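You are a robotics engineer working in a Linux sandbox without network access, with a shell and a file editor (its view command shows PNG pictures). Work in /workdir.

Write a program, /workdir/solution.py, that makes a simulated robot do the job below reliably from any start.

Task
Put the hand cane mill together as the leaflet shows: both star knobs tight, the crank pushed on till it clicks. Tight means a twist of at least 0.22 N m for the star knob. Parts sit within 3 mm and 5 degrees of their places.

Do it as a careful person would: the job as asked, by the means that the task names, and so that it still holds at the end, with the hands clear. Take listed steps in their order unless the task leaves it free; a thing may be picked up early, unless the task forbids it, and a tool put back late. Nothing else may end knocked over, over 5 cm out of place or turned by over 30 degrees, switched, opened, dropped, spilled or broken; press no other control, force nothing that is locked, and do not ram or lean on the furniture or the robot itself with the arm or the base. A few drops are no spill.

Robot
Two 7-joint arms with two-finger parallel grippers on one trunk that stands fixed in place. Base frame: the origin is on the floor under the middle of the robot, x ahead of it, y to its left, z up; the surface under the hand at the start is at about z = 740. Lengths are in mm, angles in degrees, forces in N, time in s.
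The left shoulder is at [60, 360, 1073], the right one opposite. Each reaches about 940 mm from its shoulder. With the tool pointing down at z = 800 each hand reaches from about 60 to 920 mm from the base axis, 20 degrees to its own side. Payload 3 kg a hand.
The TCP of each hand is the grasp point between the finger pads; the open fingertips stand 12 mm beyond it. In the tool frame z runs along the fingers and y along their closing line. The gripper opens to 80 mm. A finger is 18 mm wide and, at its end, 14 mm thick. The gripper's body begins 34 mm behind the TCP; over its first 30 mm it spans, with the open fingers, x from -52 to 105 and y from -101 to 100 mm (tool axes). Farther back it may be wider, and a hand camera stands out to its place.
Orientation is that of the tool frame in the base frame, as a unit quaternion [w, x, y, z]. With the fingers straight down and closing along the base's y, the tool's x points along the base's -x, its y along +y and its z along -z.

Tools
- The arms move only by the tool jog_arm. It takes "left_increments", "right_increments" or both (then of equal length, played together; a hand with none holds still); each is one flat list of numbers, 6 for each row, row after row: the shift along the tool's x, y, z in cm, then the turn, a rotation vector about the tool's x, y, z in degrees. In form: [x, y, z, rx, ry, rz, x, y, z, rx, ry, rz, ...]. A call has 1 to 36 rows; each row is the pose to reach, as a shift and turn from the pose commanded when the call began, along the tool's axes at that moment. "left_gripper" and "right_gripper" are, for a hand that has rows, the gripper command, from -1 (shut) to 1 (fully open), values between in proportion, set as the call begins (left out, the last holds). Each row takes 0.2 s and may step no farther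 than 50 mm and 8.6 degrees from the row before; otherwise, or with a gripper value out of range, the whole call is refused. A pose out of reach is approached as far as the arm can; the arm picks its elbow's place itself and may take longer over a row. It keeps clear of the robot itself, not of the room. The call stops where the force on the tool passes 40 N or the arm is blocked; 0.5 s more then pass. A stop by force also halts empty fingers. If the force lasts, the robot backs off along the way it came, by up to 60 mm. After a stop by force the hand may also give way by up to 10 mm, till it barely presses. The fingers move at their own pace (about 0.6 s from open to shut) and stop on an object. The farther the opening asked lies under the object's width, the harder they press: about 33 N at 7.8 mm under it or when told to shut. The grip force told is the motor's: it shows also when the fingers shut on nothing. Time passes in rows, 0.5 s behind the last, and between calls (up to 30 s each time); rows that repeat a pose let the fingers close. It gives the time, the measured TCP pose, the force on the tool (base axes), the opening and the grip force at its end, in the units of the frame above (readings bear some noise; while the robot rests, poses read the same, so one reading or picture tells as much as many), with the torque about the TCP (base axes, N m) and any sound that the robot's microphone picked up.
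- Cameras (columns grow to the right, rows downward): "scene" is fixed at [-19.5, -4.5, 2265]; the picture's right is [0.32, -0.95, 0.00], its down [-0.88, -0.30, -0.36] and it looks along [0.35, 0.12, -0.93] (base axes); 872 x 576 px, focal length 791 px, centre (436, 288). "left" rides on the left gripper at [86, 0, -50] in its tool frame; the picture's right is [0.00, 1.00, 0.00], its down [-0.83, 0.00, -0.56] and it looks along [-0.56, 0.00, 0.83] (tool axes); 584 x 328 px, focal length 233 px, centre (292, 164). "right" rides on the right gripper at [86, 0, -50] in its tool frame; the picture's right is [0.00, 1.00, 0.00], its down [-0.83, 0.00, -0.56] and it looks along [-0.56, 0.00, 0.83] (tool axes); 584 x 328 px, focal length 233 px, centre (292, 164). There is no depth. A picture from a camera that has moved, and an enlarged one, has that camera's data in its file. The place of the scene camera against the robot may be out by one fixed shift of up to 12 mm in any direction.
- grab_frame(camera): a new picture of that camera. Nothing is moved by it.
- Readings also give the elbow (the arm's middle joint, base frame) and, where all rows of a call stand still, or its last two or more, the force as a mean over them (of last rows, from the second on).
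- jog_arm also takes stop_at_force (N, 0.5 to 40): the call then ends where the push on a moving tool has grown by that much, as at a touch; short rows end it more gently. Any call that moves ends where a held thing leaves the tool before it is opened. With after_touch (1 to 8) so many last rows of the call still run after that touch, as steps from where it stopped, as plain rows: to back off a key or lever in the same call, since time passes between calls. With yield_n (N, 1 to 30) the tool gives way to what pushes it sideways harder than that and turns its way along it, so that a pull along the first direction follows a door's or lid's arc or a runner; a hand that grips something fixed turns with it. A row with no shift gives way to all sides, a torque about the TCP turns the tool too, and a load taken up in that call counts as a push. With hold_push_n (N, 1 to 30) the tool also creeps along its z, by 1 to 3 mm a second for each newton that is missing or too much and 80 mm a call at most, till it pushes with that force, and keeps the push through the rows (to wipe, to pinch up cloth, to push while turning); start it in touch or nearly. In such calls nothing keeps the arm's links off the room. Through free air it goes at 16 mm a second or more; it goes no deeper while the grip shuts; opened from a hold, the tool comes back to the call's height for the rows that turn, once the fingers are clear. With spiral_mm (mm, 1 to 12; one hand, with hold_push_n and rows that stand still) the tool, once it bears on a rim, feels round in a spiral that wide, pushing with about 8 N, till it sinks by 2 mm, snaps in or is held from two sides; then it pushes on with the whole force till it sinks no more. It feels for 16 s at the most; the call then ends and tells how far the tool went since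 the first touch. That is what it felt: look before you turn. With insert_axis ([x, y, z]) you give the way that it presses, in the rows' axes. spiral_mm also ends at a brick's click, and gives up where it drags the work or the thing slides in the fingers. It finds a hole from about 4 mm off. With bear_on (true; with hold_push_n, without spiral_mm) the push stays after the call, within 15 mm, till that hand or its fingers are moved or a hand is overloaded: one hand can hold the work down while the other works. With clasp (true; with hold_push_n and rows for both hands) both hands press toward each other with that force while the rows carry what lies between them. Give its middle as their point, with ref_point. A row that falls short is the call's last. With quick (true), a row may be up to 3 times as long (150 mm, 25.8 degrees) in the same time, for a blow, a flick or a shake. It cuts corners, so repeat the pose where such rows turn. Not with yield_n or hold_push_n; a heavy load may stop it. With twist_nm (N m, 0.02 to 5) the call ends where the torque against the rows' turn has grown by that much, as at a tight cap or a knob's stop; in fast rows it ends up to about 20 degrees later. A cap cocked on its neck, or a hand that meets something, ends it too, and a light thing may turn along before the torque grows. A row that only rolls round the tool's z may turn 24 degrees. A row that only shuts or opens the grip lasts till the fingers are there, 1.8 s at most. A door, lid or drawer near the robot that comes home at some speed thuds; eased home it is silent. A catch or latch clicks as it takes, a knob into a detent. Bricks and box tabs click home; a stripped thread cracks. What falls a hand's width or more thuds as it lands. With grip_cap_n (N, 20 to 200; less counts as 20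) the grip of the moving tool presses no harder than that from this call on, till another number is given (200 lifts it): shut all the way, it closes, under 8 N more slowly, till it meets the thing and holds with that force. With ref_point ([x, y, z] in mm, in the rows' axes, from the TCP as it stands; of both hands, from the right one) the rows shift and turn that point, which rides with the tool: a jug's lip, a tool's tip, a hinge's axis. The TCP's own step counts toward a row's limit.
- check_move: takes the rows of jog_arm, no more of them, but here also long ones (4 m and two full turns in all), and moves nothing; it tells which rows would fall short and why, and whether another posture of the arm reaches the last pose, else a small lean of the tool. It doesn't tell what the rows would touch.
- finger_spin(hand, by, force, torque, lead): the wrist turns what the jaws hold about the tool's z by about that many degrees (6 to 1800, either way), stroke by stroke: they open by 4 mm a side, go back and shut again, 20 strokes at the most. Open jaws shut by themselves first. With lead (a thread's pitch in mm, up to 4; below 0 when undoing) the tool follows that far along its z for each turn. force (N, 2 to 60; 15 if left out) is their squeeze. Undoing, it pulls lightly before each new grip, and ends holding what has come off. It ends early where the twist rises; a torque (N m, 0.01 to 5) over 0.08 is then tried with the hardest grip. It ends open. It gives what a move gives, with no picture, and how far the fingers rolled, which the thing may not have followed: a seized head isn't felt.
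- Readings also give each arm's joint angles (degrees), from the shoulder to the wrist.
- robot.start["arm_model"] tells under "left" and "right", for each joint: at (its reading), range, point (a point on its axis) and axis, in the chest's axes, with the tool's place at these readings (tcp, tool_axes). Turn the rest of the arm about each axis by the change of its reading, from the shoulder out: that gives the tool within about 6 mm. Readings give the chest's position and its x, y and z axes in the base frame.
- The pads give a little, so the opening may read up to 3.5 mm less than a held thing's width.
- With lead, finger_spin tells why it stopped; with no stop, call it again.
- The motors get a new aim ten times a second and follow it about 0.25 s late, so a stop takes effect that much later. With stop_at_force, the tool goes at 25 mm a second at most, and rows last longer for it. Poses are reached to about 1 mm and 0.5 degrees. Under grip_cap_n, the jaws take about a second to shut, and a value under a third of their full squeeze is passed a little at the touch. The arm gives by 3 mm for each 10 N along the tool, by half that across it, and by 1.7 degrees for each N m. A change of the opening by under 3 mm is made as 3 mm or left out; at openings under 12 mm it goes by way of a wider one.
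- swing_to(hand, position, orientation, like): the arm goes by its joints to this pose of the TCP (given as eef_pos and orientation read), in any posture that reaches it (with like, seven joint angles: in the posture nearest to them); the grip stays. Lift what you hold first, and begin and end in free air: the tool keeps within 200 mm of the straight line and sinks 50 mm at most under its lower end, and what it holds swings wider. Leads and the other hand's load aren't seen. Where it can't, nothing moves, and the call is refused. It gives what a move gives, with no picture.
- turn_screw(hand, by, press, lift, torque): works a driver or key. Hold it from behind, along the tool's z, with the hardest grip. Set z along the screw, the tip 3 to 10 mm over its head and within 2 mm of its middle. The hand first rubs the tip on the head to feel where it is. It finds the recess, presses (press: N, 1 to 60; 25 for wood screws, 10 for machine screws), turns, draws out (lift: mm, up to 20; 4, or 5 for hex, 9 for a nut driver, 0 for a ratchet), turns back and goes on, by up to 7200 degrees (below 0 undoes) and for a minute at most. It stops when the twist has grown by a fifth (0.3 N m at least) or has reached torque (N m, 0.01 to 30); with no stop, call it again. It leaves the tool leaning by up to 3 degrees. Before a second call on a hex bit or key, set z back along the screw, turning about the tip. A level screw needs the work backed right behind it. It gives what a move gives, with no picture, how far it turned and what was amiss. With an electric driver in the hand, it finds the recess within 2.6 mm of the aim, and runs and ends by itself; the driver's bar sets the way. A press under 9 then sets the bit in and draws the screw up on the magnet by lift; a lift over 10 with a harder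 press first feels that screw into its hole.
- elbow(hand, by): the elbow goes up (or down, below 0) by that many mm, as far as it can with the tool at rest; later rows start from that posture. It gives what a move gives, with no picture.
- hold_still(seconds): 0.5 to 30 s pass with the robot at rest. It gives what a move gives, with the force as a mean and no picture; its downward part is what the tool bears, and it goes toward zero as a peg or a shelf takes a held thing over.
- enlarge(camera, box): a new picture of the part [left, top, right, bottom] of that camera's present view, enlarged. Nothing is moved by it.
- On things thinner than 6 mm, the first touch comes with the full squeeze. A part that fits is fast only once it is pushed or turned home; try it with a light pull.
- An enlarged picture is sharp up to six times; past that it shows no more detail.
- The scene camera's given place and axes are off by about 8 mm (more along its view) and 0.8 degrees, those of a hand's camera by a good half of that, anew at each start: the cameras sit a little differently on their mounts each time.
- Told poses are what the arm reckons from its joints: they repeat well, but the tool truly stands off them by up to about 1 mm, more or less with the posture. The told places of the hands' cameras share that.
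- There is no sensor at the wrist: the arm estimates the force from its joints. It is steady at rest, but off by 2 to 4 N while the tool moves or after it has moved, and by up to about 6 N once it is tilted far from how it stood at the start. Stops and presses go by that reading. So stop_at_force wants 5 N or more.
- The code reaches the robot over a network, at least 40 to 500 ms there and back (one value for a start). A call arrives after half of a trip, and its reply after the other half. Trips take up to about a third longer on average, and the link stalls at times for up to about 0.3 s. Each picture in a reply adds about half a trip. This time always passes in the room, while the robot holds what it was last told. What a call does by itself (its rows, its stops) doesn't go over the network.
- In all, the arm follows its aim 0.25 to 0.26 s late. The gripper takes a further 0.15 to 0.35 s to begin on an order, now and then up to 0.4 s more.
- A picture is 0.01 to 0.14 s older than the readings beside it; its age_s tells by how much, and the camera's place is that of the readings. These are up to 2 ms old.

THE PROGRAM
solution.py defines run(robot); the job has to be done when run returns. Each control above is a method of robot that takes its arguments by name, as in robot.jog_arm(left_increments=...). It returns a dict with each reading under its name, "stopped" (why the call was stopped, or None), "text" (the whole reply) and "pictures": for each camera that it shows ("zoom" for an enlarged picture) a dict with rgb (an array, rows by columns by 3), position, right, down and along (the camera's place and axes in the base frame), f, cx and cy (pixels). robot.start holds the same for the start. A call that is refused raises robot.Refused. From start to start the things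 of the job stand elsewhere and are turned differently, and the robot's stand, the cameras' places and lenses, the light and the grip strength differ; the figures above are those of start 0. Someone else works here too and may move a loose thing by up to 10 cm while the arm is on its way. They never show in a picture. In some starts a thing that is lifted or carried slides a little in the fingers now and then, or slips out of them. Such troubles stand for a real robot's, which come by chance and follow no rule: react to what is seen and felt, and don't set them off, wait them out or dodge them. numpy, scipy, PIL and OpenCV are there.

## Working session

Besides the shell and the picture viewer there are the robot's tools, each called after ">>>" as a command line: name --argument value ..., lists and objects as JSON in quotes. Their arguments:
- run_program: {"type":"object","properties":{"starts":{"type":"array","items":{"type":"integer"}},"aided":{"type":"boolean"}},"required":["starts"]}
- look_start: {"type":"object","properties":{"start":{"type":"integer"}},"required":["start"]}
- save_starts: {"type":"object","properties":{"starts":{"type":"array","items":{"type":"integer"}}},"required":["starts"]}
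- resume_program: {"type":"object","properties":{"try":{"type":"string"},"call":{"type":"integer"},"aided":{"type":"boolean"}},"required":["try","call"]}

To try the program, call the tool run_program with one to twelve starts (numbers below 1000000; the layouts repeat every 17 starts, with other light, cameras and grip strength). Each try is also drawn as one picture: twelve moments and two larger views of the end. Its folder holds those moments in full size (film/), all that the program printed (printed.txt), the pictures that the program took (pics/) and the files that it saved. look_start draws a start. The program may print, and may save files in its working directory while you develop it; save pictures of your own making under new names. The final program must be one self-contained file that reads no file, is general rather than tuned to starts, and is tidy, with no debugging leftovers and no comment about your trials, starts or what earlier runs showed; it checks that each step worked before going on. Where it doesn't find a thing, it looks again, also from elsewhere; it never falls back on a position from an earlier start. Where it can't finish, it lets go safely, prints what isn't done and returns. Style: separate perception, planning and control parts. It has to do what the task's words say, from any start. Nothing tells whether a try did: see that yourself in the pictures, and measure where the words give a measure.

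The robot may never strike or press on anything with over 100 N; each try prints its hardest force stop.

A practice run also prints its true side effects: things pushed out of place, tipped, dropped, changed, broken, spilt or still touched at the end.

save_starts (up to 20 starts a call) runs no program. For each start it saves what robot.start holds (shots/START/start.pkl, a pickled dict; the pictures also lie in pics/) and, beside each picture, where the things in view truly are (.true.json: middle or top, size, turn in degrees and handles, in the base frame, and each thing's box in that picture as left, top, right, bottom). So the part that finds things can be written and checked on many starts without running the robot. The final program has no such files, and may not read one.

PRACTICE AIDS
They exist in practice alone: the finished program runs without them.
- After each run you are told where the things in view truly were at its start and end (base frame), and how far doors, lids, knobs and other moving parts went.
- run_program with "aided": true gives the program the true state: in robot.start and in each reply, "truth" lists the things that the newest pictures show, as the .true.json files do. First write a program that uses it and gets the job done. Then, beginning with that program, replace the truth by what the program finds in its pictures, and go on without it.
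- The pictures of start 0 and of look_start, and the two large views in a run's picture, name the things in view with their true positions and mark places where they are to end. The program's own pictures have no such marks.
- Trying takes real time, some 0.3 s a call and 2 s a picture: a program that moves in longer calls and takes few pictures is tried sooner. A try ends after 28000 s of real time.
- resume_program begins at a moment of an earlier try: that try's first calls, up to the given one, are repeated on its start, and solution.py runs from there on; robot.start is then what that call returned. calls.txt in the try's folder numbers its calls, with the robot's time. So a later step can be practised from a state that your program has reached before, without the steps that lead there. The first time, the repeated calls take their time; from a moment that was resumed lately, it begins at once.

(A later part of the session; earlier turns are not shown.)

```bash
cd /workdir && cat src/45_plan.py src/60_arm.py
```

```text
class Linkage:
    """The joints of one arm."""

    def __init__(self, start, hand):
        model = start["arm_model"][hand]
        chest = pose_from_axes(start["chest position"], start["chest axes"])
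        self.zero = np.array(model["at"])
        self.low, self.high = np.transpose(model["range"])
        self.least, self.most = self.low + (6, 6, 6, 27, 6, 6, 6), self.high - 6
        self.points = apply(chest, model["point"])
        self.axes = unit(np.array(model["axis"]) @ chest[:3, :3].T)
        self.tool = chest @ pose_from_axes(model["tcp"], model["tool_axes"])
        self.shoulder = self.points[0]

    def forward(self, joints):
        """The tool's pose, and a point on each joint's axis and its direction."""
        pose, points, axes = np.eye(4), [], []
        for point, axis, angle in zip(self.points, self.axes, joints - self.zero):
            points.append(apply(pose, point))
            axes.append(pose[:3, :3] @ axis)
            joint = turn(*axis * angle)
            joint[:3, 3] = point - apply(joint, point)
            pose = pose @ joint
        return pose @ self.tool, np.array(points), np.array(axes)

    def bearing(self, pose):
        """Direction and distance of a pose from the shoulder, seen from above."""
        x, y, _ = pose[:3, 3] - self.shoulder
        return np.degrees(np.arctan2(y, x)), np.hypot(x, y)

    def stretch(self, tool):
        return np.linalg.norm(apply(tool, (0, 0, -207)) - self.shoulder)

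    def strain(self, goal):
        """The cost of a pose for the arm: high near the ends of its joints, infinite out of reach or at the trunk."""
        joints = self.posture(goal)
        if joints is None or self.bearing(goal)[1] < 220 or self.bearing(np.diag([1, -1, 1, 1]) @ goal)[1] < 270:
            return np.inf
        shares = (2 * joints - self.low - self.high) / (self.high - self.low)
        return 10 * (shares ** 10).sum() + 20 * shares[2] ** 2

    def posture(self, goal):
        """Joint angles, with the elbow up, that bring the tool to a pose; None if there are none."""
        if self.stretch(goal) > 810:
            return None
        joints = np.array([self.bearing(goal)[0] * self.axes[0, 2], 15, 0, 110, 0, 55, 0])
        roll = heading(inverse(self.forward(joints)[0]) @ goal) * np.sign(self.axes[6] @ self.tool[:3, 2])
        middle = (self.low[6] + self.high[6]) / 2
        joints[6] = (roll - middle + 180) % 360 - 180 + middle
        freedom = np.array([1, 1, 0.3, 1, 1, 1, 1])
        for _ in range(25):
            joints = np.clip(joints, self.least, self.most)
            tool, points, axes = self.forward(joints)
            rotation = cv2.Rodrigues(goal[:3, :3] @ tool[:3, :3].T)[0].ravel()
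            error = np.r_[(goal[:3, 3] - tool[:3, 3]) / 300, rotation]
            if np.linalg.norm(error) < 0.005:
                return joints
            jacobian = np.vstack([np.cross(axes, tool[:3, 3] - points).T / 300, axes.T]) * freedom
            step = freedom * (jacobian.T @ np.linalg.solve(jacobian @ jacobian.T + 1e-3 * np.eye(6), error))
            joints = joints + np.degrees(step / max(1, abs(step).max() / 0.5))
        return None

    def solid(self, joints):
        """A generous shape of the arm."""
        points = self.forward(joints)[1][[0, 3, 5, 6]]
        links = zip([self.shoulder - (0, 0, 330), *points], points)
        return Shape([Piece(np.vstack([a + 115 * BALL, b + 115 * BALL])) for a, b in links]), np.eye(4)

    def wrist_room(self, tool, solids):
        """The least gap between the wrist or the forearm and the table or some solids."""
        _, points, axes = self.forward(self.posture(tool))
        wrist, forearm = points[5], points[3] - points[5]
        balls = wrist + np.array([70 * axes[5], -70 * axes[5], *np.outer((0, 0.2, 0.4), forearm)])
        gaps = [shape.cloud.query(apply(inverse(pose), balls))[0].min() for shape, pose in solids]
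        return min([balls[:, 2].min() - TABLE, *gaps]) - 58

    def within_reach(self, pose):
        """A pose, drawn towards the shoulder as far as the stretched arm needs."""
        inward = unit((self.shoulder - pose[:3, 3]) * (1, 1, 0))
        drawn = (shift(*inward * length) @ pose for length in range(0, 200, 5))
        return next((near for near in drawn if self.stretch(near) < 740 or self.posture(shift(*-5 * inward) @ near) is not None), pose)

    def aloft(self, pose):
        """A pose with the tool straight down, high over a given one and near enough to swing freely."""
        angle, distance = self.bearing(pose)
        place = apply(shift(*self.shoulder[:2]) @ turn(z=angle), (np.clip(distance, 330, 560), 0, TABLE + 340))
        poses = {spin: shift(*place) @ turn(z=heading(pose @ turn(z=90)) - 90 + spin) @ DOWN for spin in (0, -40, 40)}
        return poses[min(poses, key=lambda spin: self.strain(poses[spin]) + abs(spin) / 20)]

    def way_across(self, joints, start, goal):
        """Poses from start to goal on an arc about the shoulder, turning the way that the wrist can."""
        final = self.posture(goal)
        if final is None:
            raise Setback("the place is out of the arm's reach")

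        def closing(pose):
            return heading(pose @ turn(z=90))

        headings = np.unwrap([closing(self.forward(between)[0]) for between in np.linspace(joints, final, 9)], period=360)
        spin = closing(goal) - closing(start)
        spin += 360 * np.round((headings[-1] - headings[0] - spin) / 360)
        first, last = (np.array([*self.bearing(pose), pose[2, 3]]) for pose in (start, goal))
        count = int(max(apart(start, goal)[0] / 36, abs(spin) / 7.5)) + 1
        way = []
        for share in np.linspace(0, 1, count + 1):
            angle, distance, height = first + share * (last - first)
            pose = turn(z=spin * share) @ blend(start, turn(z=-spin) @ goal, share)
            pose[:3, 3] = apply(shift(*self.shoulder[:2]) @ turn(z=angle), (distance, 0, height))
            way.append(pose)
        return way


def at_height(pose, height):
    return shift(z=height - pose[2, 3]) @ pose


def lean(tool):
    """The angle of the tool from straight down."""
    return np.degrees(np.arccos(np.clip(-tool[2, 2], -1, 1)))


def route(linkage, joints, start, goal, carried, solids):
    """A way up, across and down on which the carried shapes, given in the tool's axes, pass over everything."""
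    def clear(pose):
        return all(room(shape, pose @ within, solids, 20) >= 20 for shape, within in carried)

    across = linkage.way_across(joints, start, goal)
    lowest = max(min(start[2, 3], goal[2, 3]), TABLE + 60 + 4 * max(lean(start), lean(goal)))
    for height in lowest + np.arange(0, 450, 20):
        way = [linkage.within_reach(at_height(pose, max(height, pose[2, 3]))) for pose in across]
        if all(clear(pose) for pose in way):
            return [way[0], *way, way[-1], goal]
    raise Setback("there is no free way")


TIGHT = 1.5
HOVER = 65.0


def workable(tool, opening):
    """Whether the hand can come straight down to a pose as far as the table is concerned."""
    return (lean(tool) < 62 and abs(tool[2, 1]) < 0.3
            and HAND_BODY.bottom(tool) > TABLE + 3 and fingers_shape(opening).bottom(tool) > TABLE + 0.8)


def crowding(opening, tool, solids):
    """The cost of bringing the hand straight down to a pose; infinite where it would touch something."""
    least = 12.0
    for height in (0, 12, 30, 60):
        least = room(hand_shape(opening), shift(z=height) @ tool, solids, least) if least >= TIGHT else 0
    return 24 / least if least >= TIGHT else np.inf


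def release_height(seat, tool, opening, solids, gap=TIGHT):
    """How far over a seat the hand has to stop; infinite if that is more than the part may slide."""
    free = (height for height in np.arange(0, seat.slide + 1, 1.5)
            if room(hand_shape(opening), shift(z=height) @ tool, solids, TIGHT) >= gap)
    return next(free, np.inf)


def openings(grip):
    return [round(np.clip(grip.width + spare, 13, 80)) for spare in (14, 7)]


def lets_by(kind, pose, grip):
    """Whether the open hand can come straight down to a grip without touching the part itself."""
    hand = hand_shape(openings(grip)[0])
    return all(room(hand, shift(z=height) @ pose @ grip.pose, [(kind.shape, pose)], 2) > 0.5 for height in (0, 20, 45))


def awkwardness(pose, grip):
    return grip.play + lean(pose @ grip.pose) / 8


def as_it_lies(kind, pose):
    return kind.shape.grounded(shift(*-pose[:3, 3]) @ pose)


def nearest_rest(thing):
    return max(thing.kind.rests, key=lambda rest: max(twin[2, :3] @ rest[2, :3] for twin in thing.kind.twins(thing.pose)))


def more_upright(thing):
    """The resting poses in which a thing is clearly more upright than it is now."""
    uprightness = max(twin[2, 2] for twin in thing.kind.twins(thing.pose))
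    return [rest for rest in thing.kind.rests if rest[2, 2] > uprightness + (0.01 if uprightness > 0.7 else 0.5)]


def landings(kind, rest, grip):
    """The poses at the table's origin in which a hand with this grip can let go of a part so that it
    settles as in a resting pose, each with the angle by which it has to tip for that."""
    found, most = [], 45 if kind is SIEVE else 18
    for twin in kind.twins(rest):
        tool = twin @ grip.pose
        if abs(tool[2, 1]) < 0.1 and lean(tool) < 62 + most:
            for slant in sorted(range(-most, most + 1, 3), key=abs):
                pose = shift(z=TABLE) @ kind.shape.grounded(tool @ turn(y=slant) @ inverse(grip.pose))
                if workable(pose @ grip.pose, openings(grip)[0]):
                    found.append((pose, abs(slant)))
                    break
    return found


@dataclass
class Hold:
    """A way for the hand to be at a part: the part's pose, the opening of the free fingers, and the cost."""
    pose: np.ndarray
    opening: float
    cost: float


@dataclass
class Transfer:
    """Which hand takes a thing how, and where it lets go: in a seat, or else on the table."""
    thing: Thing
    hand: str
    grip: Grip
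    take: Hold
    leave: Hold
    seat: Seat = None

    @property
    def cost(self):
        return self.take.cost + self.leave.cost


def cheapest(options):
    return min((option for option in options if option and np.isfinite(option.cost)), key=lambda option: option.cost, default=None)


class Planner:
    """Chooses hands, grips and places from what is known of the scene."""

    def __init__(self, scene, linkages):
        self.scene = scene
        self.linkages = linkages
        self.tried = []

    def strain(self, hand, tool, lift=HOVER):
        linkage = self.linkages[hand]
        return sum(linkage.strain(shift(z=height) @ tool) for height in (0, lift))

    def staleness(self, hand, tool):
        """The cost of reaching again for a place from which no part has come away for good."""
        count = sum(other == hand and in_place(tool, [earlier]) for other, earlier in self.tried[-12:])
        return 2 * count if count < 5 else np.inf

    def vantages(self, hand, thing):
        """Up to three poses on different sides from which a hand's camera shows most of a thing, the best first."""
        linkage, solids, rated = self.linkages[hand], self.scene.solids(thing), []
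        facing = shift(*thing.middle) @ turn(z=linkage.bearing(thing.pose)[0])
        for angle in range(0, 360, 30):
            for slant, height in itertools.product((0, 25, 45), (110, 170, 230)):
                tool = facing @ turn(y=-slant) @ turn(z=angle) @ shift(56 - 0.6 * height, 0, height) @ DOWN
                if (np.isfinite(strain := self.strain(hand, tool)) and linkage.wrist_room(tool, solids) > 20
                        and HAND_BODY.bottom(tool) > TABLE + 40
                        and room(hand_shape(80), tool, self.scene.solids() + self.scene.strangers, 22) >= 22):
                    effort = strain / 100 + height / 2000 + slant / 100
                    rated.append((share_in_sight(apply(tool, (86, 0, -50)), thing, solids) - effort, tool))
                    break
        chosen = []
        for _, tool in sorted(rated, key=lambda entry: -entry[0]):
            if all(apart(tool, other)[1] > 80 for other in chosen):
                chosen.append(tool)
        return chosen[:3]

    def table_hold(self, hand, poses, grip, solids):
        """The best way to take a grip on a part, or let go of it, at one of some poses."""
        wide, narrow = openings(grip)
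        options = []
        for pose in poses:
            tool = pose @ grip.pose
            if (workable(tool, wide) and np.isfinite(strain := self.strain(hand, tool))
                    and self.linkages[hand].wrist_room(tool, solids) > 3):
                cost, opening = crowding(wide, tool, solids), wide
                if cost > 4:
                    cost, opening = min((cost, wide), (crowding(narrow, tool, solids) + 2, narrow))
                doubt = 12 - room(hand_shape(wide), tool, self.scene.strangers)
                cost += strain + doubt / 3 + awkwardness(pose, grip) + self.staleness(hand, tool)
                options.append(Hold(pose, opening, cost))
        return cheapest(options)

    def is_open(self, seat, solids):
        """Whether none of the loose things among some solids lies in a seat or on the way into it."""
        loose = [thing.solid for thing in self.scene.things if thing.loose and any(thing.pose is pose for _, pose in solids)]
        base = self.scene.fitted(seat.base).pose
        way = np.linspace(seat.stations[0], (0, 0, 0), 10)
        return all(room(seat.kind.shape, base @ shift(*offset) @ seat.pose, loose, 0) > -1 for offset in way)

    def seat_hold(self, hand, seat, grip, solids):
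        """The best way to let go of a part in its seat, or as near over it as the hand can get."""
        opening = openings(grip)[1]
        options = []
        for pose in seat.entries(self.scene) * self.is_open(seat, solids):
            tool = pose @ grip.pose
            if lean(tool) < 45 and np.isfinite(strain := self.strain(hand, tool, seat.stations[0][2])):
                options.append(Hold(pose, opening, strain + release_height(seat, tool, opening, solids) / 10))
        return cheapest(options)

    def fitters(self, seat, solids):
        return [hand for hand in self.linkages if any(self.seat_hold(hand, seat, grip, solids) for grip in FITTING_GRIPS[seat.kind])]

    def fitting(self, thing, seat, solids):
        """The best way to bring a part from the table to a seat with one grip."""
        options = []
        for hand, grip in itertools.product(self.linkages, FITTING_GRIPS[thing.kind]):
            take = self.table_hold(hand, thing.kind.twins(thing.pose), grip, solids)
            leave = take and self.seat_hold(hand, seat, grip, solids)
            options.append(leave and Transfer(thing, hand, grip, take, leave, seat))
        return cheapest(options)

    def free_spots(self, thing, hands, most=8):
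        """Open places on the table within easy reach of some hands."""
        spots = np.array(list(itertools.product(range(300, 800, 30), range(-600, 630, 30), [TABLE])))
        usable = self.scene.table.clearance(spots) < -max(110, 40 + thing.kind.shape.radius)
        for hand in hands:
            usable &= abs(np.linalg.norm((spots - self.linkages[hand].shoulder)[:, :2], axis=1) - 560) < 170
        spots = spots[usable]
        taken = np.vstack([apply(pose, shape.wires[::3]) for shape, pose in self.scene.solids() + self.scene.strangers])
        free = cKDTree(taken[:, :2]).query(spots[:, :2])[0]
        merit = np.minimum(free, 125 + thing.kind.shape.radius / 2) - 0.05 * np.linalg.norm(spots - thing.middle, axis=1)
        return spots[np.argsort(-merit)[:most]]

    def takes(self, thing, rest, grips, solids, most=6):
        """The best few ways for any hand to take a thing so that it can be left in a resting pose."""
        kind, poses = thing.kind, thing.kind.twins(thing.pose)
        prospects, found = [], []
        for grip in grips:
            usable = [pose for pose in poses if workable(pose @ grip.pose, openings(grip)[0])]
            if usable and (slants := [slant for _, slant in landings(kind, rest, grip)]):
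                prospects.append((min(slants) / 3, min(awkwardness(pose, grip) for pose in usable), grip, usable))
        for tipping, effort, grip, usable in sorted(prospects, key=lambda entry: sum(entry[:2])):
            if len(found) >= most and tipping + effort + 3 > found[0][0]:
                break
            if any(lets_by(kind, landing, grip) for landing, _ in landings(kind, rest, grip)):
                usable = [pose for pose in usable if lets_by(kind, pose, grip)]
                for hand in self.linkages:
                    if hold := self.table_hold(hand, usable, grip, solids):
                        found.append((hold.cost + tipping, hold, hand, grip))
                found.sort(key=lambda entry: entry[0])
        return [entry[1:] for entry in found[:most]]

    def leaves(self, thing, rest, hands, grip):
        """Ways for the first of some hands to leave a part in the open, where all of them reach it,
        each with the pose in which it comes to rest there."""
        kind, solids = thing.kind, self.scene.solids(thing)
        ways = [(landing, slant) for landing, slant in landings(kind, rest, grip) if lets_by(kind, landing, grip)]
        for spot in self.free_spots(thing, hands):
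            options = []
            for angle, (landing, slant) in itertools.product(range(0, 360, 30), ways):
                place = shift(*spot[:2]) @ turn(z=angle) @ shift(*-apply(rest, kind.shape.middle)[:2])
                if room(kind.shape, place @ landing, solids, 20) >= 20:
                    if leave := self.table_hold(hands[0], [place @ landing], grip, solids):
                        leave.cost += slant / 3
                        options.append((leave, place @ shift(z=TABLE) @ rest))
            yield from sorted(options, key=lambda option: option[0].cost)[:6]

    def shifts(self, thing, rest, grips, fitters):
        """Ways to move a part into the open, each with the pose in which it comes to rest there."""
        for take, hand, grip in self.takes(thing, rest, grips, self.scene.solids(thing)):
            for leave, settled in self.leaves(thing, rest, [hand] if hand in fitters else [hand, *fitters[:1]], grip):
                yield Transfer(thing, hand, grip, take, leave), settled

    def refuge(self, transfer):
        """Where to put down a part that did not get to its goal: where it came from, or else in the open."""
        thing, hand, grip, origin = transfer.thing, transfer.hand, transfer.grip, transfer.take.pose
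        hold = self.table_hold(hand, [origin], grip, self.scene.solids(thing))
        hold = hold or next(self.leaves(thing, as_it_lies(thing.kind, origin), [hand], grip), [transfer.take])[0]
        self.tried.append((hand, hold.pose @ grip.pose))
        return hold

    def is_handy(self, thing, seat, solids):
        """Whether a part lies so that it is easy to fit, or else to set more upright."""
        kind = thing.kind
        if transfer := self.fitting(thing, seat, solids):
            return transfer.take.cost < 8
        return any(self.takes(thing, rest, MOVING_GRIPS[kind], solids, 1) for rest in more_upright(thing))

    def moving(self, thing, seat=None, roughly=False):
        """A way to put a part down in the open; if a seat is given, so that it is nearer to being fitted."""
        kind, solids = thing.kind, self.scene.solids(thing)
        fitters = self.fitters(seat, solids) if seat else []
        grips = rough_grips(thing) if roughly else FITTING_GRIPS[kind] + MOVING_GRIPS[kind]
        same = as_it_lies(kind, thing.pose) if roughly else nearest_rest(thing)
        if not seat:
            return next(self.shifts(thing, same, grips, fitters), [None])[0]
        for rest in [same] if roughly else [*more_upright(thing), same]:
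            first = None
            for transfer, settled in itertools.islice(self.shifts(thing, rest, grips, fitters), 30 * bool(fitters)):
                if self.is_handy(Thing(kind, settled), seat, solids):
                    return transfer
                first = first or transfer
            if first and rest is not same:
                return first
        return None

    def clearing(self, thing, seat):
        """A way to move the loose part that is most in the hand's way, at a thing or at its seat."""
        seat_free = self.fitters(seat, self.scene.solids(thing))
        if not seat_free and not self.fitters(seat, [other.solid for other in self.scene.things if not other.loose]):
            raise Setback(f"no hand can get at the place of the {thing.kind.name}")
        place = thing.middle if seat_free else seat.entries(self.scene)[0][:3, 3]

        def distance(other):
            return np.linalg.norm((apply(other.pose, other.kind.shape.wires) - place)[:, :2], axis=1).min()

        others = [other for other in self.scene.things if other.loose and other is not thing and distance(other) < 125]
        others.sort(key=lambda other: distance(other) / (other.middle[2] - TABLE))
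        return next(filter(None, (self.moving(other, roughly=roughly) for roughly in (False, True) for other in others)), None)

    def next_transfer(self, seats):
        """What to do next towards filling some seats of one kind."""
        things = self.scene.loose(seats[0].kind)
        if not things:
            raise Setback(f"no {seats[0].kind.name} is to be seen")
        direct = {(thing, seat): self.fitting(thing, seat, self.scene.solids(thing)) for thing in things for seat in seats}

        def cost(pair):
            return direct[pair].cost if direct[pair] else 50

        pairings = [list(zip(some, order)) for some in itertools.permutations(things) for order in itertools.permutations(seats)]
        pair = min(min(pairings, key=lambda pairing: sum(map(cost, pairing))), key=cost)
        transfer = direct[pair] or self.moving(*pair) or self.clearing(*pair) or self.moving(*pair, roughly=True)
        if not transfer:
            raise Mislaid(pair[0], "lies where no hand can get at it")
        self.tried.append((transfer.hand, transfer.take.pose @ transfer.grip.pose))
        return transfer


# =============================================================================
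# Control
# =============================================================================

TOUCH = 8.0
SHUT = 0.4


class Arm:
    """One arm with its gripper and camera. It keeps track of its pose and of what it holds."""

    def __init__(self, robot, hand):
        self.robot = robot
        self.hand = hand
        self.linkage = Linkage(robot.start, hand)
        self.camera = Camera(robot, hand)
        self.reply = robot.start
        self.pose = self.measured
        self.lens = inverse(self.pose) @ View(robot.start["pictures"][hand]).told
        self.held = None
        self.within = np.eye(4)
        outward = np.sign(self.linkage.shoulder[1])
        self.rest = shift(*self.linkage.shoulder + (40, 330 * outward, 60)) @ turn(z=60 * outward) @ DOWN

    def reading(self, name):
        return np.array(self.reply[f"{self.hand}_{name}"])

    @property
    def measured(self):
        pose = shift(*self.reading("eef_pos"))
        pose[:3, :3] = Rotation.from_quat(np.roll(self.reading("orientation"), -1)).as_matrix()
        return pose

    @property
    def joints(self):
        return self.reading("joint angles")

    @property
    def opening(self):
        return round(float(self.reading("grip_width")), 1)

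    @property
    def solids(self):
        return [self.linkage.solid(self.joints), (hand_shape(round(self.opening)), self.pose)]

    def call(self, control, **arguments):
        try:
            self.reply = getattr(self.robot, control)(**arguments)
        except self.robot.Refused as refusal:
            raise Setback(f"the {self.hand} arm refused a move: {refusal}") from refusal
        self.pose = self.measured
        if self.held:
            self.held.pose = self.pose @ self.within
            if self.opening <= SHUT:
                thing, self.held = self.held, None
                raise Mislaid(thing, "slipped out of the fingers")
        return self.reply["stopped"] or ""

    def heard(self, *sounds):
        return any(sound in (self.reply.get("heard") or "") for sound in sounds)

    def is_at(self, pose, distance, angle):
        return np.less(apart(self.pose, pose), (distance, angle)).all()

    def jog(self, poses, stride=40.0, opening=None, **options):
        """Takes the tool through some poses and tells why it was stopped, if it was."""
        rows = []
        for start, end in zip([self.pose, *poses], poses):
            count = int(max(np.divide(apart(start, end), (stride, 8)))) + 1
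            rows += [blend(start, end, (k + 1) / count) for k in range(count)]
        if opening is not None:
            options[f"{self.hand}_gripper"] = opening / 40 - 1
        batch = list(itertools.takewhile(lambda row: apart(self.pose, row)[1] < 170, rows[:36]))
        increments = np.array([unscrew(inverse(self.pose) @ row) for row in batch]) * [0.1, 0.1, 0.1, 1, 1, 1]
        stopped = self.call("jog_arm", **{f"{self.hand}_increments": increments.ravel().tolist()}, **options)
        if stopped or len(batch) == len(rows) or not self.is_at(batch[-1], 30, 6):
            return stopped
        return self.jog(rows[len(batch):], stride * 1.1, **options)

    def move(self, poses, stride=40.0, opening=None):
        """A move through free air."""
        stopped = self.jog(poses, stride, opening)
        if stopped or not self.is_at(poses[-1], 6, 3):
            raise Setback(f"the {self.hand} hand did not arrive: {stopped or 'out of reach'}")

    def feel(self, poses, stride=5.0, force=TOUCH):
        """A slow move that ends at a touch. Tells how far short of its end it stayed."""
        stopped = self.jog(poses, stride, stop_at_force=force)
        short = apart(self.pose, poses[-1])[0]
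        return short if stopped or short > 5 else 0.0

    def aim(self, pose, axis):
        """Brings the held part to a pose, most exactly across the axis along which it is to go on."""
        self.feel([pose @ inverse(self.within)] * 2)
        for _ in range(4):
            error = (pose - self.held.pose)[:3, 3]
            error -= axis * (error @ axis)
            if np.linalg.norm(error) < 0.45:
                return
            self.feel([shift(*error) @ self.pose])

    def slide(self, point, axis, stride, force=TOUCH):
        """Moves the held part along an axis till it is level with a point. Tells how much of the way is left."""
        self.feel([shift(*axis * self.way_left(point, axis)) @ self.pose], stride, force)
        return self.way_left(point, axis)

    def way_left(self, point, axis):
        return (point - self.held.pose[:3, 3]) @ axis

    def spiral(self, axis, radius):
        """Feels round for the opening on whose rim the held part bears."""
        self.jog([self.pose] * 3, hold_push_n=TOUCH, spiral_mm=radius, insert_axis=(axis @ self.pose[:3, :3]).tolist())

    def swing(self, pose):
        """A move by the joints high over the table, which leaves the arm in an easy posture.
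        Where the robot finds no such way, the hand first goes a part of it on an arc."""
        orientation = np.roll(Rotation.from_matrix(pose[:3, :3]).as_quat(), 1)
        for _ in range(8):
            try:
                return self.call("swing_to", hand=self.hand, position=pose[:3, 3].tolist(),
                                 orientation=orientation.tolist(), like=self.linkage.posture(pose).tolist())
            except Setback:
                self.move(self.linkage.way_across(self.joints, self.pose, pose)[:10])
                self.raise_elbow()

    def raise_elbow(self):
        if abs(self.joints[2]) > 25:
            self.call("elbow", hand=self.hand, by=300)

    def grasp(self, thing, grip):
        """Shuts the fingers and tells whether they hold something of the expected width."""
        soft = thing.kind is BUFFER
        self.jog([self.pose], opening=0, grip_cap_n=20 if soft else 200)
        if max(grip.width - grip.play - (10 if soft else 4.5), SHUT) < self.opening < grip.width + grip.play + 3:
            x, _, z = (inverse(self.pose) @ thing.pose @ grip.pose)[:3, 3]
            self.held, self.within = thing, shift(x, 0, z) @ inverse(grip.pose)
        return self.held is not None

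    def lift(self):
        self.move([shift(z=height) @ self.pose for height in (6, HOVER)], 15)

    def spin(self, twist):
        """Turns a knob down its thread. Tells why that was stopped, if it was."""
        self.held = None
        return self.call("finger_spin", hand=self.hand, by=1800, force=15, torque=twist, lead=PITCH)

    def release(self, opening):
        self.held = None
        self.jog([self.pose], opening=opening)

    def look(self, spot=None, radius=None):
        """A view of the hand's camera and, where that helps, an enlarged one round a spot."""
        view = self.camera.view()
        self.pose = view.told @ inverse(self.lens)
        if self.held:
            self.held.pose = self.pose @ self.within
        view.blockers = [(fingers_shape(self.opening), self.pose)]
        close = view if spot is None else self.camera.close_up(view, spot, radius)
        return [view] if close is view else [view, close]
```

```bash
cd /workdir && cat src/70_job.py
```

```text
# =============================================================================
# Job
# =============================================================================

ATTEMPTS = 30
TWIST, TIGHT_TWIST = 0.45, 0.3


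class Job:
    def __init__(self, robot):
        self.arms = {hand: Arm(robot, hand) for hand in ("left", "right")}
        self.scene = Scene(robot)
        self.planner = Planner(self.scene, {hand: arm.linkage for hand, arm in self.arms.items()})
        self.filled = {}
        self.fastened = set()
        self.transfer = None

    def arm_solids(self):
        return [solid for arm in self.arms.values() for solid in arm.solids]

    # Getting about

    def travel(self, arm, goal, opening=None):
        for other in self.arms.values():
            if other is not arm:
                self.park(other)
        if arm.is_at(arm.rest, 20, 10):
            arm.swing(arm.linkage.aloft(goal))
        self.carry(arm, goal, opening)
        arm.raise_elbow()

    def carry(self, arm, goal, opening=None):
        carried = [(hand_shape(round(opening or arm.opening)), np.eye(4))]
        if arm.held:
            carried.append((arm.held.kind.shape, arm.within))
        way = route(arm.linkage, arm.joints, arm.pose, goal, carried, self.scene.solids(arm.held) + self.scene.strangers)
        arm.move(way, opening=opening)

    def park(self, arm):
        if not arm.is_at(arm.rest, 20, 10):
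            self.carry(arm, arm.linkage.aloft(arm.pose))
            arm.swing(arm.rest)

    def park_both(self):
        for arm in self.arms.values():
            self.park(arm)

    # Finding things

    def prepare(self):
        for _ in range(3):
            self.park_both()
            self.scene.take_stock(self.arm_solids())
            if self.scene.frame and all(self.calibrate(arm) for arm in self.arms.values()):
                return
        raise Setback("the mill's frame is not to be seen")

    def calibrate(self, arm):
        """Finds the error of a hand's camera by looking at the frame from three sides."""
        frame, views = self.scene.frame, []
        facing = arm.linkage.bearing(frame.pose)[0]
        for angle, opening in ((-80, 70), (0, 40), (80, 16)):
            self.travel(arm, shift(*frame.pose[:3, 3]) @ turn(z=facing + angle) @ shift(-30, 0, 225) @ DOWN, opening)
            views += arm.look()
        correction, pose = calibrate(views, search(views[1:2], FRAME, frame.pose, 40, 6).pose)
        seen = rated(views, FRAME, pose)
        if seen.convinces:
            arm.camera.correction = correction
            arm.camera.clarity = np.clip(arm.camera.clarity * seen.score / SHARP_MATCH, 0.6, 1)
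            self.scene.align(pose)
        return seen.convinces

    def walk_round(self, thing):
        """Wide and close views of a hand camera from several sides of where a thing may be, the freest last."""
        arms = sorted(self.arms.values(), key=lambda arm: arm.linkage.bearing(thing.pose)[1] / arm.camera.clarity ** 2)
        arm, poses = max(((arm, self.planner.vantages(arm.hand, thing)) for arm in arms), key=lambda pair: len(pair[1]))
        looks = []
        for pose in reversed(poses):
            with suppress(Setback):
                self.travel(arm, pose, 80)
                looks.append(arm.look(thing.middle, thing.kind.shape.radius + 25))
        return [look[0] for look in looks], [look[-1] for look in looks]

    def examine(self, thing):
        """Works out how a part lies, given about where it is. Tells whether it is there."""
        homes = [seat.homes(self.scene)[0] for seat in self.open_seats() if seat.kind is thing.kind]
        guesses = [thing.pose, *(home for home in homes if apart(home, thing.pose)[0] < 40)]
        _, views = self.walk_round(thing)
        self.scene.forget(thing)
        return bool(views) and self.scene.identify(views, thing.kind, thing.spot, guesses)

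    def hunt(self, kind):
        """Looks for a missing part with the hand cameras, first where it was last and then all over the table."""
        def supposed(spot):
            return Thing(kind, shift(*spot - kind.patch[0]), doubtful=True)

        last = self.scene.last_seen.get(kind, self.scene.frame.middle)[:2]
        grid = itertools.product((450, 720), (-450, -150, 150, 450))
        for place in [last, *sorted(grid, key=lambda point: np.linalg.norm(point - last))]:
            views, _ = self.walk_round(supposed(np.r_[place, TABLE + 20]))
            if views and any(self.examine(supposed(spot)) for spot in self.scene.leads(views, kind)):
                return
        raise Setback(f"a {kind.name} is nowhere to be seen")

    def account_for(self, kind):
        """Brings the scene up to date, till it is known how all parts of a kind lie."""
        self.scene.refresh(self.arm_solids())
        if any(self.scene.missing([part]) for part in FITTING_GRIPS):
            self.park_both()
            self.scene.refresh(self.arm_solids())
        for thing in self.scene.loose(kind):
            if thing.doubtful:
                self.examine(thing)
        if self.scene.missing([kind]):
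            self.park_both()
            self.scene.refresh(self.arm_solids())
        for _ in self.scene.missing(family_of(kind)):
            if self.scene.missing([kind]):
                self.hunt(kind)

    # Handling parts

    def take(self, arm, transfer):
        """Takes hold of a part; tells whether it lay as the plan took it to."""
        thing, grip, hold = transfer.thing, transfer.grip, transfer.take
        thing.pose = hold.pose
        self.travel(arm, shift(z=HOVER) @ hold.pose @ grip.pose, hold.opening)
        views = arm.look(thing.middle, thing.kind.shape.radius + 12)
        seen = self.scene.inspect(views, thing)
        if not (seen.convinces or seen.score > FAIR_MATCH and in_place(seen.pose, [thing.pose])):
            raise Mislaid(thing, "is no longer as it was")
        if seen.kind is not thing.kind or apart(seen.pose, thing.pose)[1] > 45:
            self.examine(thing)
            return False
        thing.pose = hold.pose = seen.pose
        tool = thing.pose @ grip.pose
        for other in self.scene.things:
            if other.loose and other is not thing and room(hand_shape(hold.opening), tool, [other.solid], 12) < 12:
                self.scene.touch_up(views[:1], other)
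        if np.isinf(crowding(hold.opening, tool, self.scene.solids(thing)) + self.planner.strain(arm.hand, tool)):
            return False
        if arm.feel([shift(z=HOVER) @ tool, tool]) > 2 or not arm.grasp(thing, grip):
            arm.release(hold.opening)
            raise Mislaid(thing, "was not where the fingers reached for it")
        return True

    def sight(self, arm):
        """Measures how the held part sits in the fingers. Gives the views, or none if they don't show it."""
        thing = arm.held
        views = arm.look(thing.middle, thing.kind.shape.radius + 8)
        seen = held_pose(views, thing, arm.pose, arm.opening, self.scene.solids(thing))
        if seen.score < FAIR_MATCH:
            return []
        thing.pose, arm.within = seen.pose, inverse(arm.pose) @ seen.pose
        return views

    def put_down(self, arm, grip, hold):
        thing, tool = arm.held, hold.pose @ grip.pose
        self.travel(arm, shift(z=45) @ tool)
        seen = self.sight(arm) and grip.play < ROUGH
        if seen and workable(true := hold.pose @ inverse(arm.within), hold.opening):
            tool = true
        arm.feel([shift(z=30) @ tool, shift(z=-1) @ tool], 3)
        arm.release(hold.opening)
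        thing.doubtful = not seen or hold.pose[2, 2] < 0.999 or not in_place(thing.pose, [hold.pose])
        thing.pose = hold.pose
        arm.move([shift(z=HOVER) @ tool], 20)

    def guide(self, arm, start, end):
        """Moves the held part straight from one pose to another, feeling for the way where it catches."""
        axis = unit((end - start)[:3, 3])
        arm.aim(start, axis)
        for radius in (3, 5, None):
            left = arm.slide(end[:3, 3], axis, 5 if apart(start, end)[0] > 30 else 2.5)
            if left < 3:
                return
            if radius:
                arm.spiral(axis, radius)
        raise Setback(f"the {arm.held.kind.name} stuck {left:.0f} mm short of where it was to go")

    def bring_home(self, arm, transfer, way_out):
        """Takes the held part from station to station into its seat, and notes the way out."""
        base, seat, thing = self.scene.fitted(transfer.seat.base), transfer.seat, transfer.thing
        place = inverse(base.pose) @ transfer.leave.pose
        arm.lift()
        self.travel(arm, base.pose @ shift(*seat.stations[0]) @ place @ inverse(arm.within))
        for here, there in zip(seat.stations, seat.stations[1:]):
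            way_out.insert(0, arm.pose)
            views = self.sight(arm)
            tool, solids = transfer.leave.pose @ inverse(arm.within), self.scene.solids(thing)
            if not views or np.isinf(release_height(seat, tool, transfer.leave.opening, solids, gap=-0.5)):
                raise Setback(f"the {thing.kind.name} does not sit in the fingers as it should")
            if there is seat.stations[-1] and seat.slide:
                there = (*there[:2], min(release_height(seat, tool, transfer.leave.opening, solids), seat.slide) or -1)
            origin = self.scene.remeasure(views, base)
            self.guide(arm, origin @ shift(*here) @ place, origin @ shift(*there) @ place)

    def screw_on(self, arm):
        """Spins the held knob down its stud till it is tight."""
        knob = arm.held
        stopped = next(filter(None, (arm.spin(TWIST) for _ in range(5))), "")
        slip = re.search(r"at about ([\d.]+) N m", stopped)
        if not (float(slip[1]) >= TIGHT_TWIST if slip else "torque" in stopped):
            raise Mislaid(knob, "did not come tight")

    def tuck_in(self, arm):
        """Dips one corner of the held cover into its pocket, slides it against the rim and stands the cover up."""
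        for side in SIDES * 2:
            views = self.sight(arm)
            if not views:
                break
            home = self.scene.remeasure(views, self.scene.frame) @ self.transfer.seat.pose
            arm.feel([pose @ inverse(arm.within) for pose in tucking(home, side) for _ in range(2)], 2.5, 12)
            if arm.way_left(home[:3, 3], -home[:3, 2]) < 2.2:
                return
            arm.feel([shift(z=12) @ arm.pose])
        raise Setback("the gear cover did not go into its pocket")

    def push_on(self, arm):
        """Pushes the held crank on till it snaps, then draws the roller back to the middle of its play."""
        home = self.transfer.leave.pose
        axis = home[:3, 1]
        for force in (30, 36):
            arm.slide(home[:3, 3] + 28 * axis, axis, 1.5, force)
            if arm.heard("snap", "click"):
                arm.feel([shift(*-2 * axis) @ arm.pose] * 3)
                if not arm.heard("pop"):
                    return
        raise Setback("the crank did not click")

    def insert(self, arm, transfer):
        """Fits the held part. A knob that already sits on its stud is only turned."""
        seat, thing, way_out = transfer.seat, transfer.thing, []
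        try:
            if thing.kind is not KNOB or np.linalg.norm((thing.pose - transfer.leave.pose)[:2, 3]) > 3:
                self.bring_home(arm, transfer, way_out)
            if fasten := {KNOB: self.screw_on, COVER: self.tuck_in, CRANK: self.push_on}.get(thing.kind):
                fasten(arm)
                self.fastened.add(seat)
        except Setback:
            if arm.held and way_out:
                arm.feel(way_out, force=25)
            raise
        arm.release(transfer.leave.opening)
        thing.pose = seat.homes(self.scene)[0]
        rise = max(TABLE + ABOVE_ALL + 25 - arm.pose[2, 3], 40)
        arm.move([arm.pose @ shift(z=-5), arm.pose @ shift(z=-rise)], 15)
        self.check(arm, seat, thing)

    def check(self, arm, seat, thing):
        """Looks whether a part is in its seat, if need be from other sides."""
        for pose in [None, *self.planner.vantages(arm.hand, thing)]:
            if pose is not None:
                self.travel(arm, pose, 80)
            views = arm.look(thing.middle, thing.kind.shape.radius + 8)
            if self.scene.confirm(views, thing, seat.homes(self.scene)):
                return self.fill(seat, thing)
        raise Mislaid(thing, "is not to be seen in its place")

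    def fill(self, seat, thing):
        thing.loose, self.filled[seat] = False, thing
        if thing.kind not in (PAN, KNOB, CRANK):
            thing.pose = seat.homes(self.scene)[0]

    # The steps

    def open_seats(self):
        """The empty seats of the first step that is not done."""
        return next(filter(None, ([seat for seat in step if seat not in self.filled] for step in LEAFLET_STEPS)), [])

    def advance(self, seats):
        """Does the next thing towards filling some seats."""
        kind = seats[0].kind
        self.account_for(kind)
        for seat, thing in itertools.product(seats, self.scene.loose(kind)):
            if any(in_place(twin, seat.homes(self.scene)) for twin in kind.twins(thing.pose)):
                if seat in self.fastened or kind not in (KNOB, CRANK):
                    return self.fill(seat, thing)
        self.transfer = transfer = self.planner.next_transfer(seats)
        arm = self.arms[transfer.hand]
        if transfer.thing.doubtful:
            self.examine(transfer.thing)
        elif not self.take(arm, transfer):
            return
        elif transfer.seat:
            self.insert(arm, transfer)
        else:
            arm.lift()
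            self.put_down(arm, transfer.grip, transfer.leave)

    def recover(self):
        """Puts down what a hand still holds, and gets the arms out of the way."""
        for arm in self.arms.values():
            if arm.held:
                self.put_down(arm, self.transfer.grip, self.planner.refuge(self.transfer))
        self.park_both()

    def do_step(self, step):
        setback = None
        for _ in range(ATTEMPTS):
            try:
                if setback:
                    self.recover()
                self.advance(self.open_seats())
                setback = None
            except Setback as latest:
                setback = latest
                if isinstance(setback, Mislaid):
                    self.scene.forget(setback.thing)
            if all(seat in self.filled for seat in step):
                return
        raise setback or Setback(f"the {step[0].kind.name} could not be brought to hand")

    def assemble(self):
        self.prepare()
        while step := self.open_seats():
            self.do_step(step)

    def stand_clear(self):
        """Sets down whatever is still held and takes the hands away."""
        try:
            self.recover()
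        except Setback:
            for arm in self.arms.values():
                with suppress(Setback):
                    if arm.held:
                        arm.feel([at_height(arm.pose, TABLE)])
                        arm.release(min(arm.opening + 12, 80))
                    arm.jog([at_height(arm.pose, TABLE + 340)], 15)


def run(robot):
    job = Job(robot)
    try:
        job.assemble()
    except Setback as setback:
        print(f"Stopped: {setback}.")
    finally:
        job.stand_clear()
        undone = [seat.kind.name for step in LEAFLET_STEPS for seat in step if seat not in job.filled]
        print(f"Not fitted: {', '.join(undone)}." if undone else "The mill is put together.")
```

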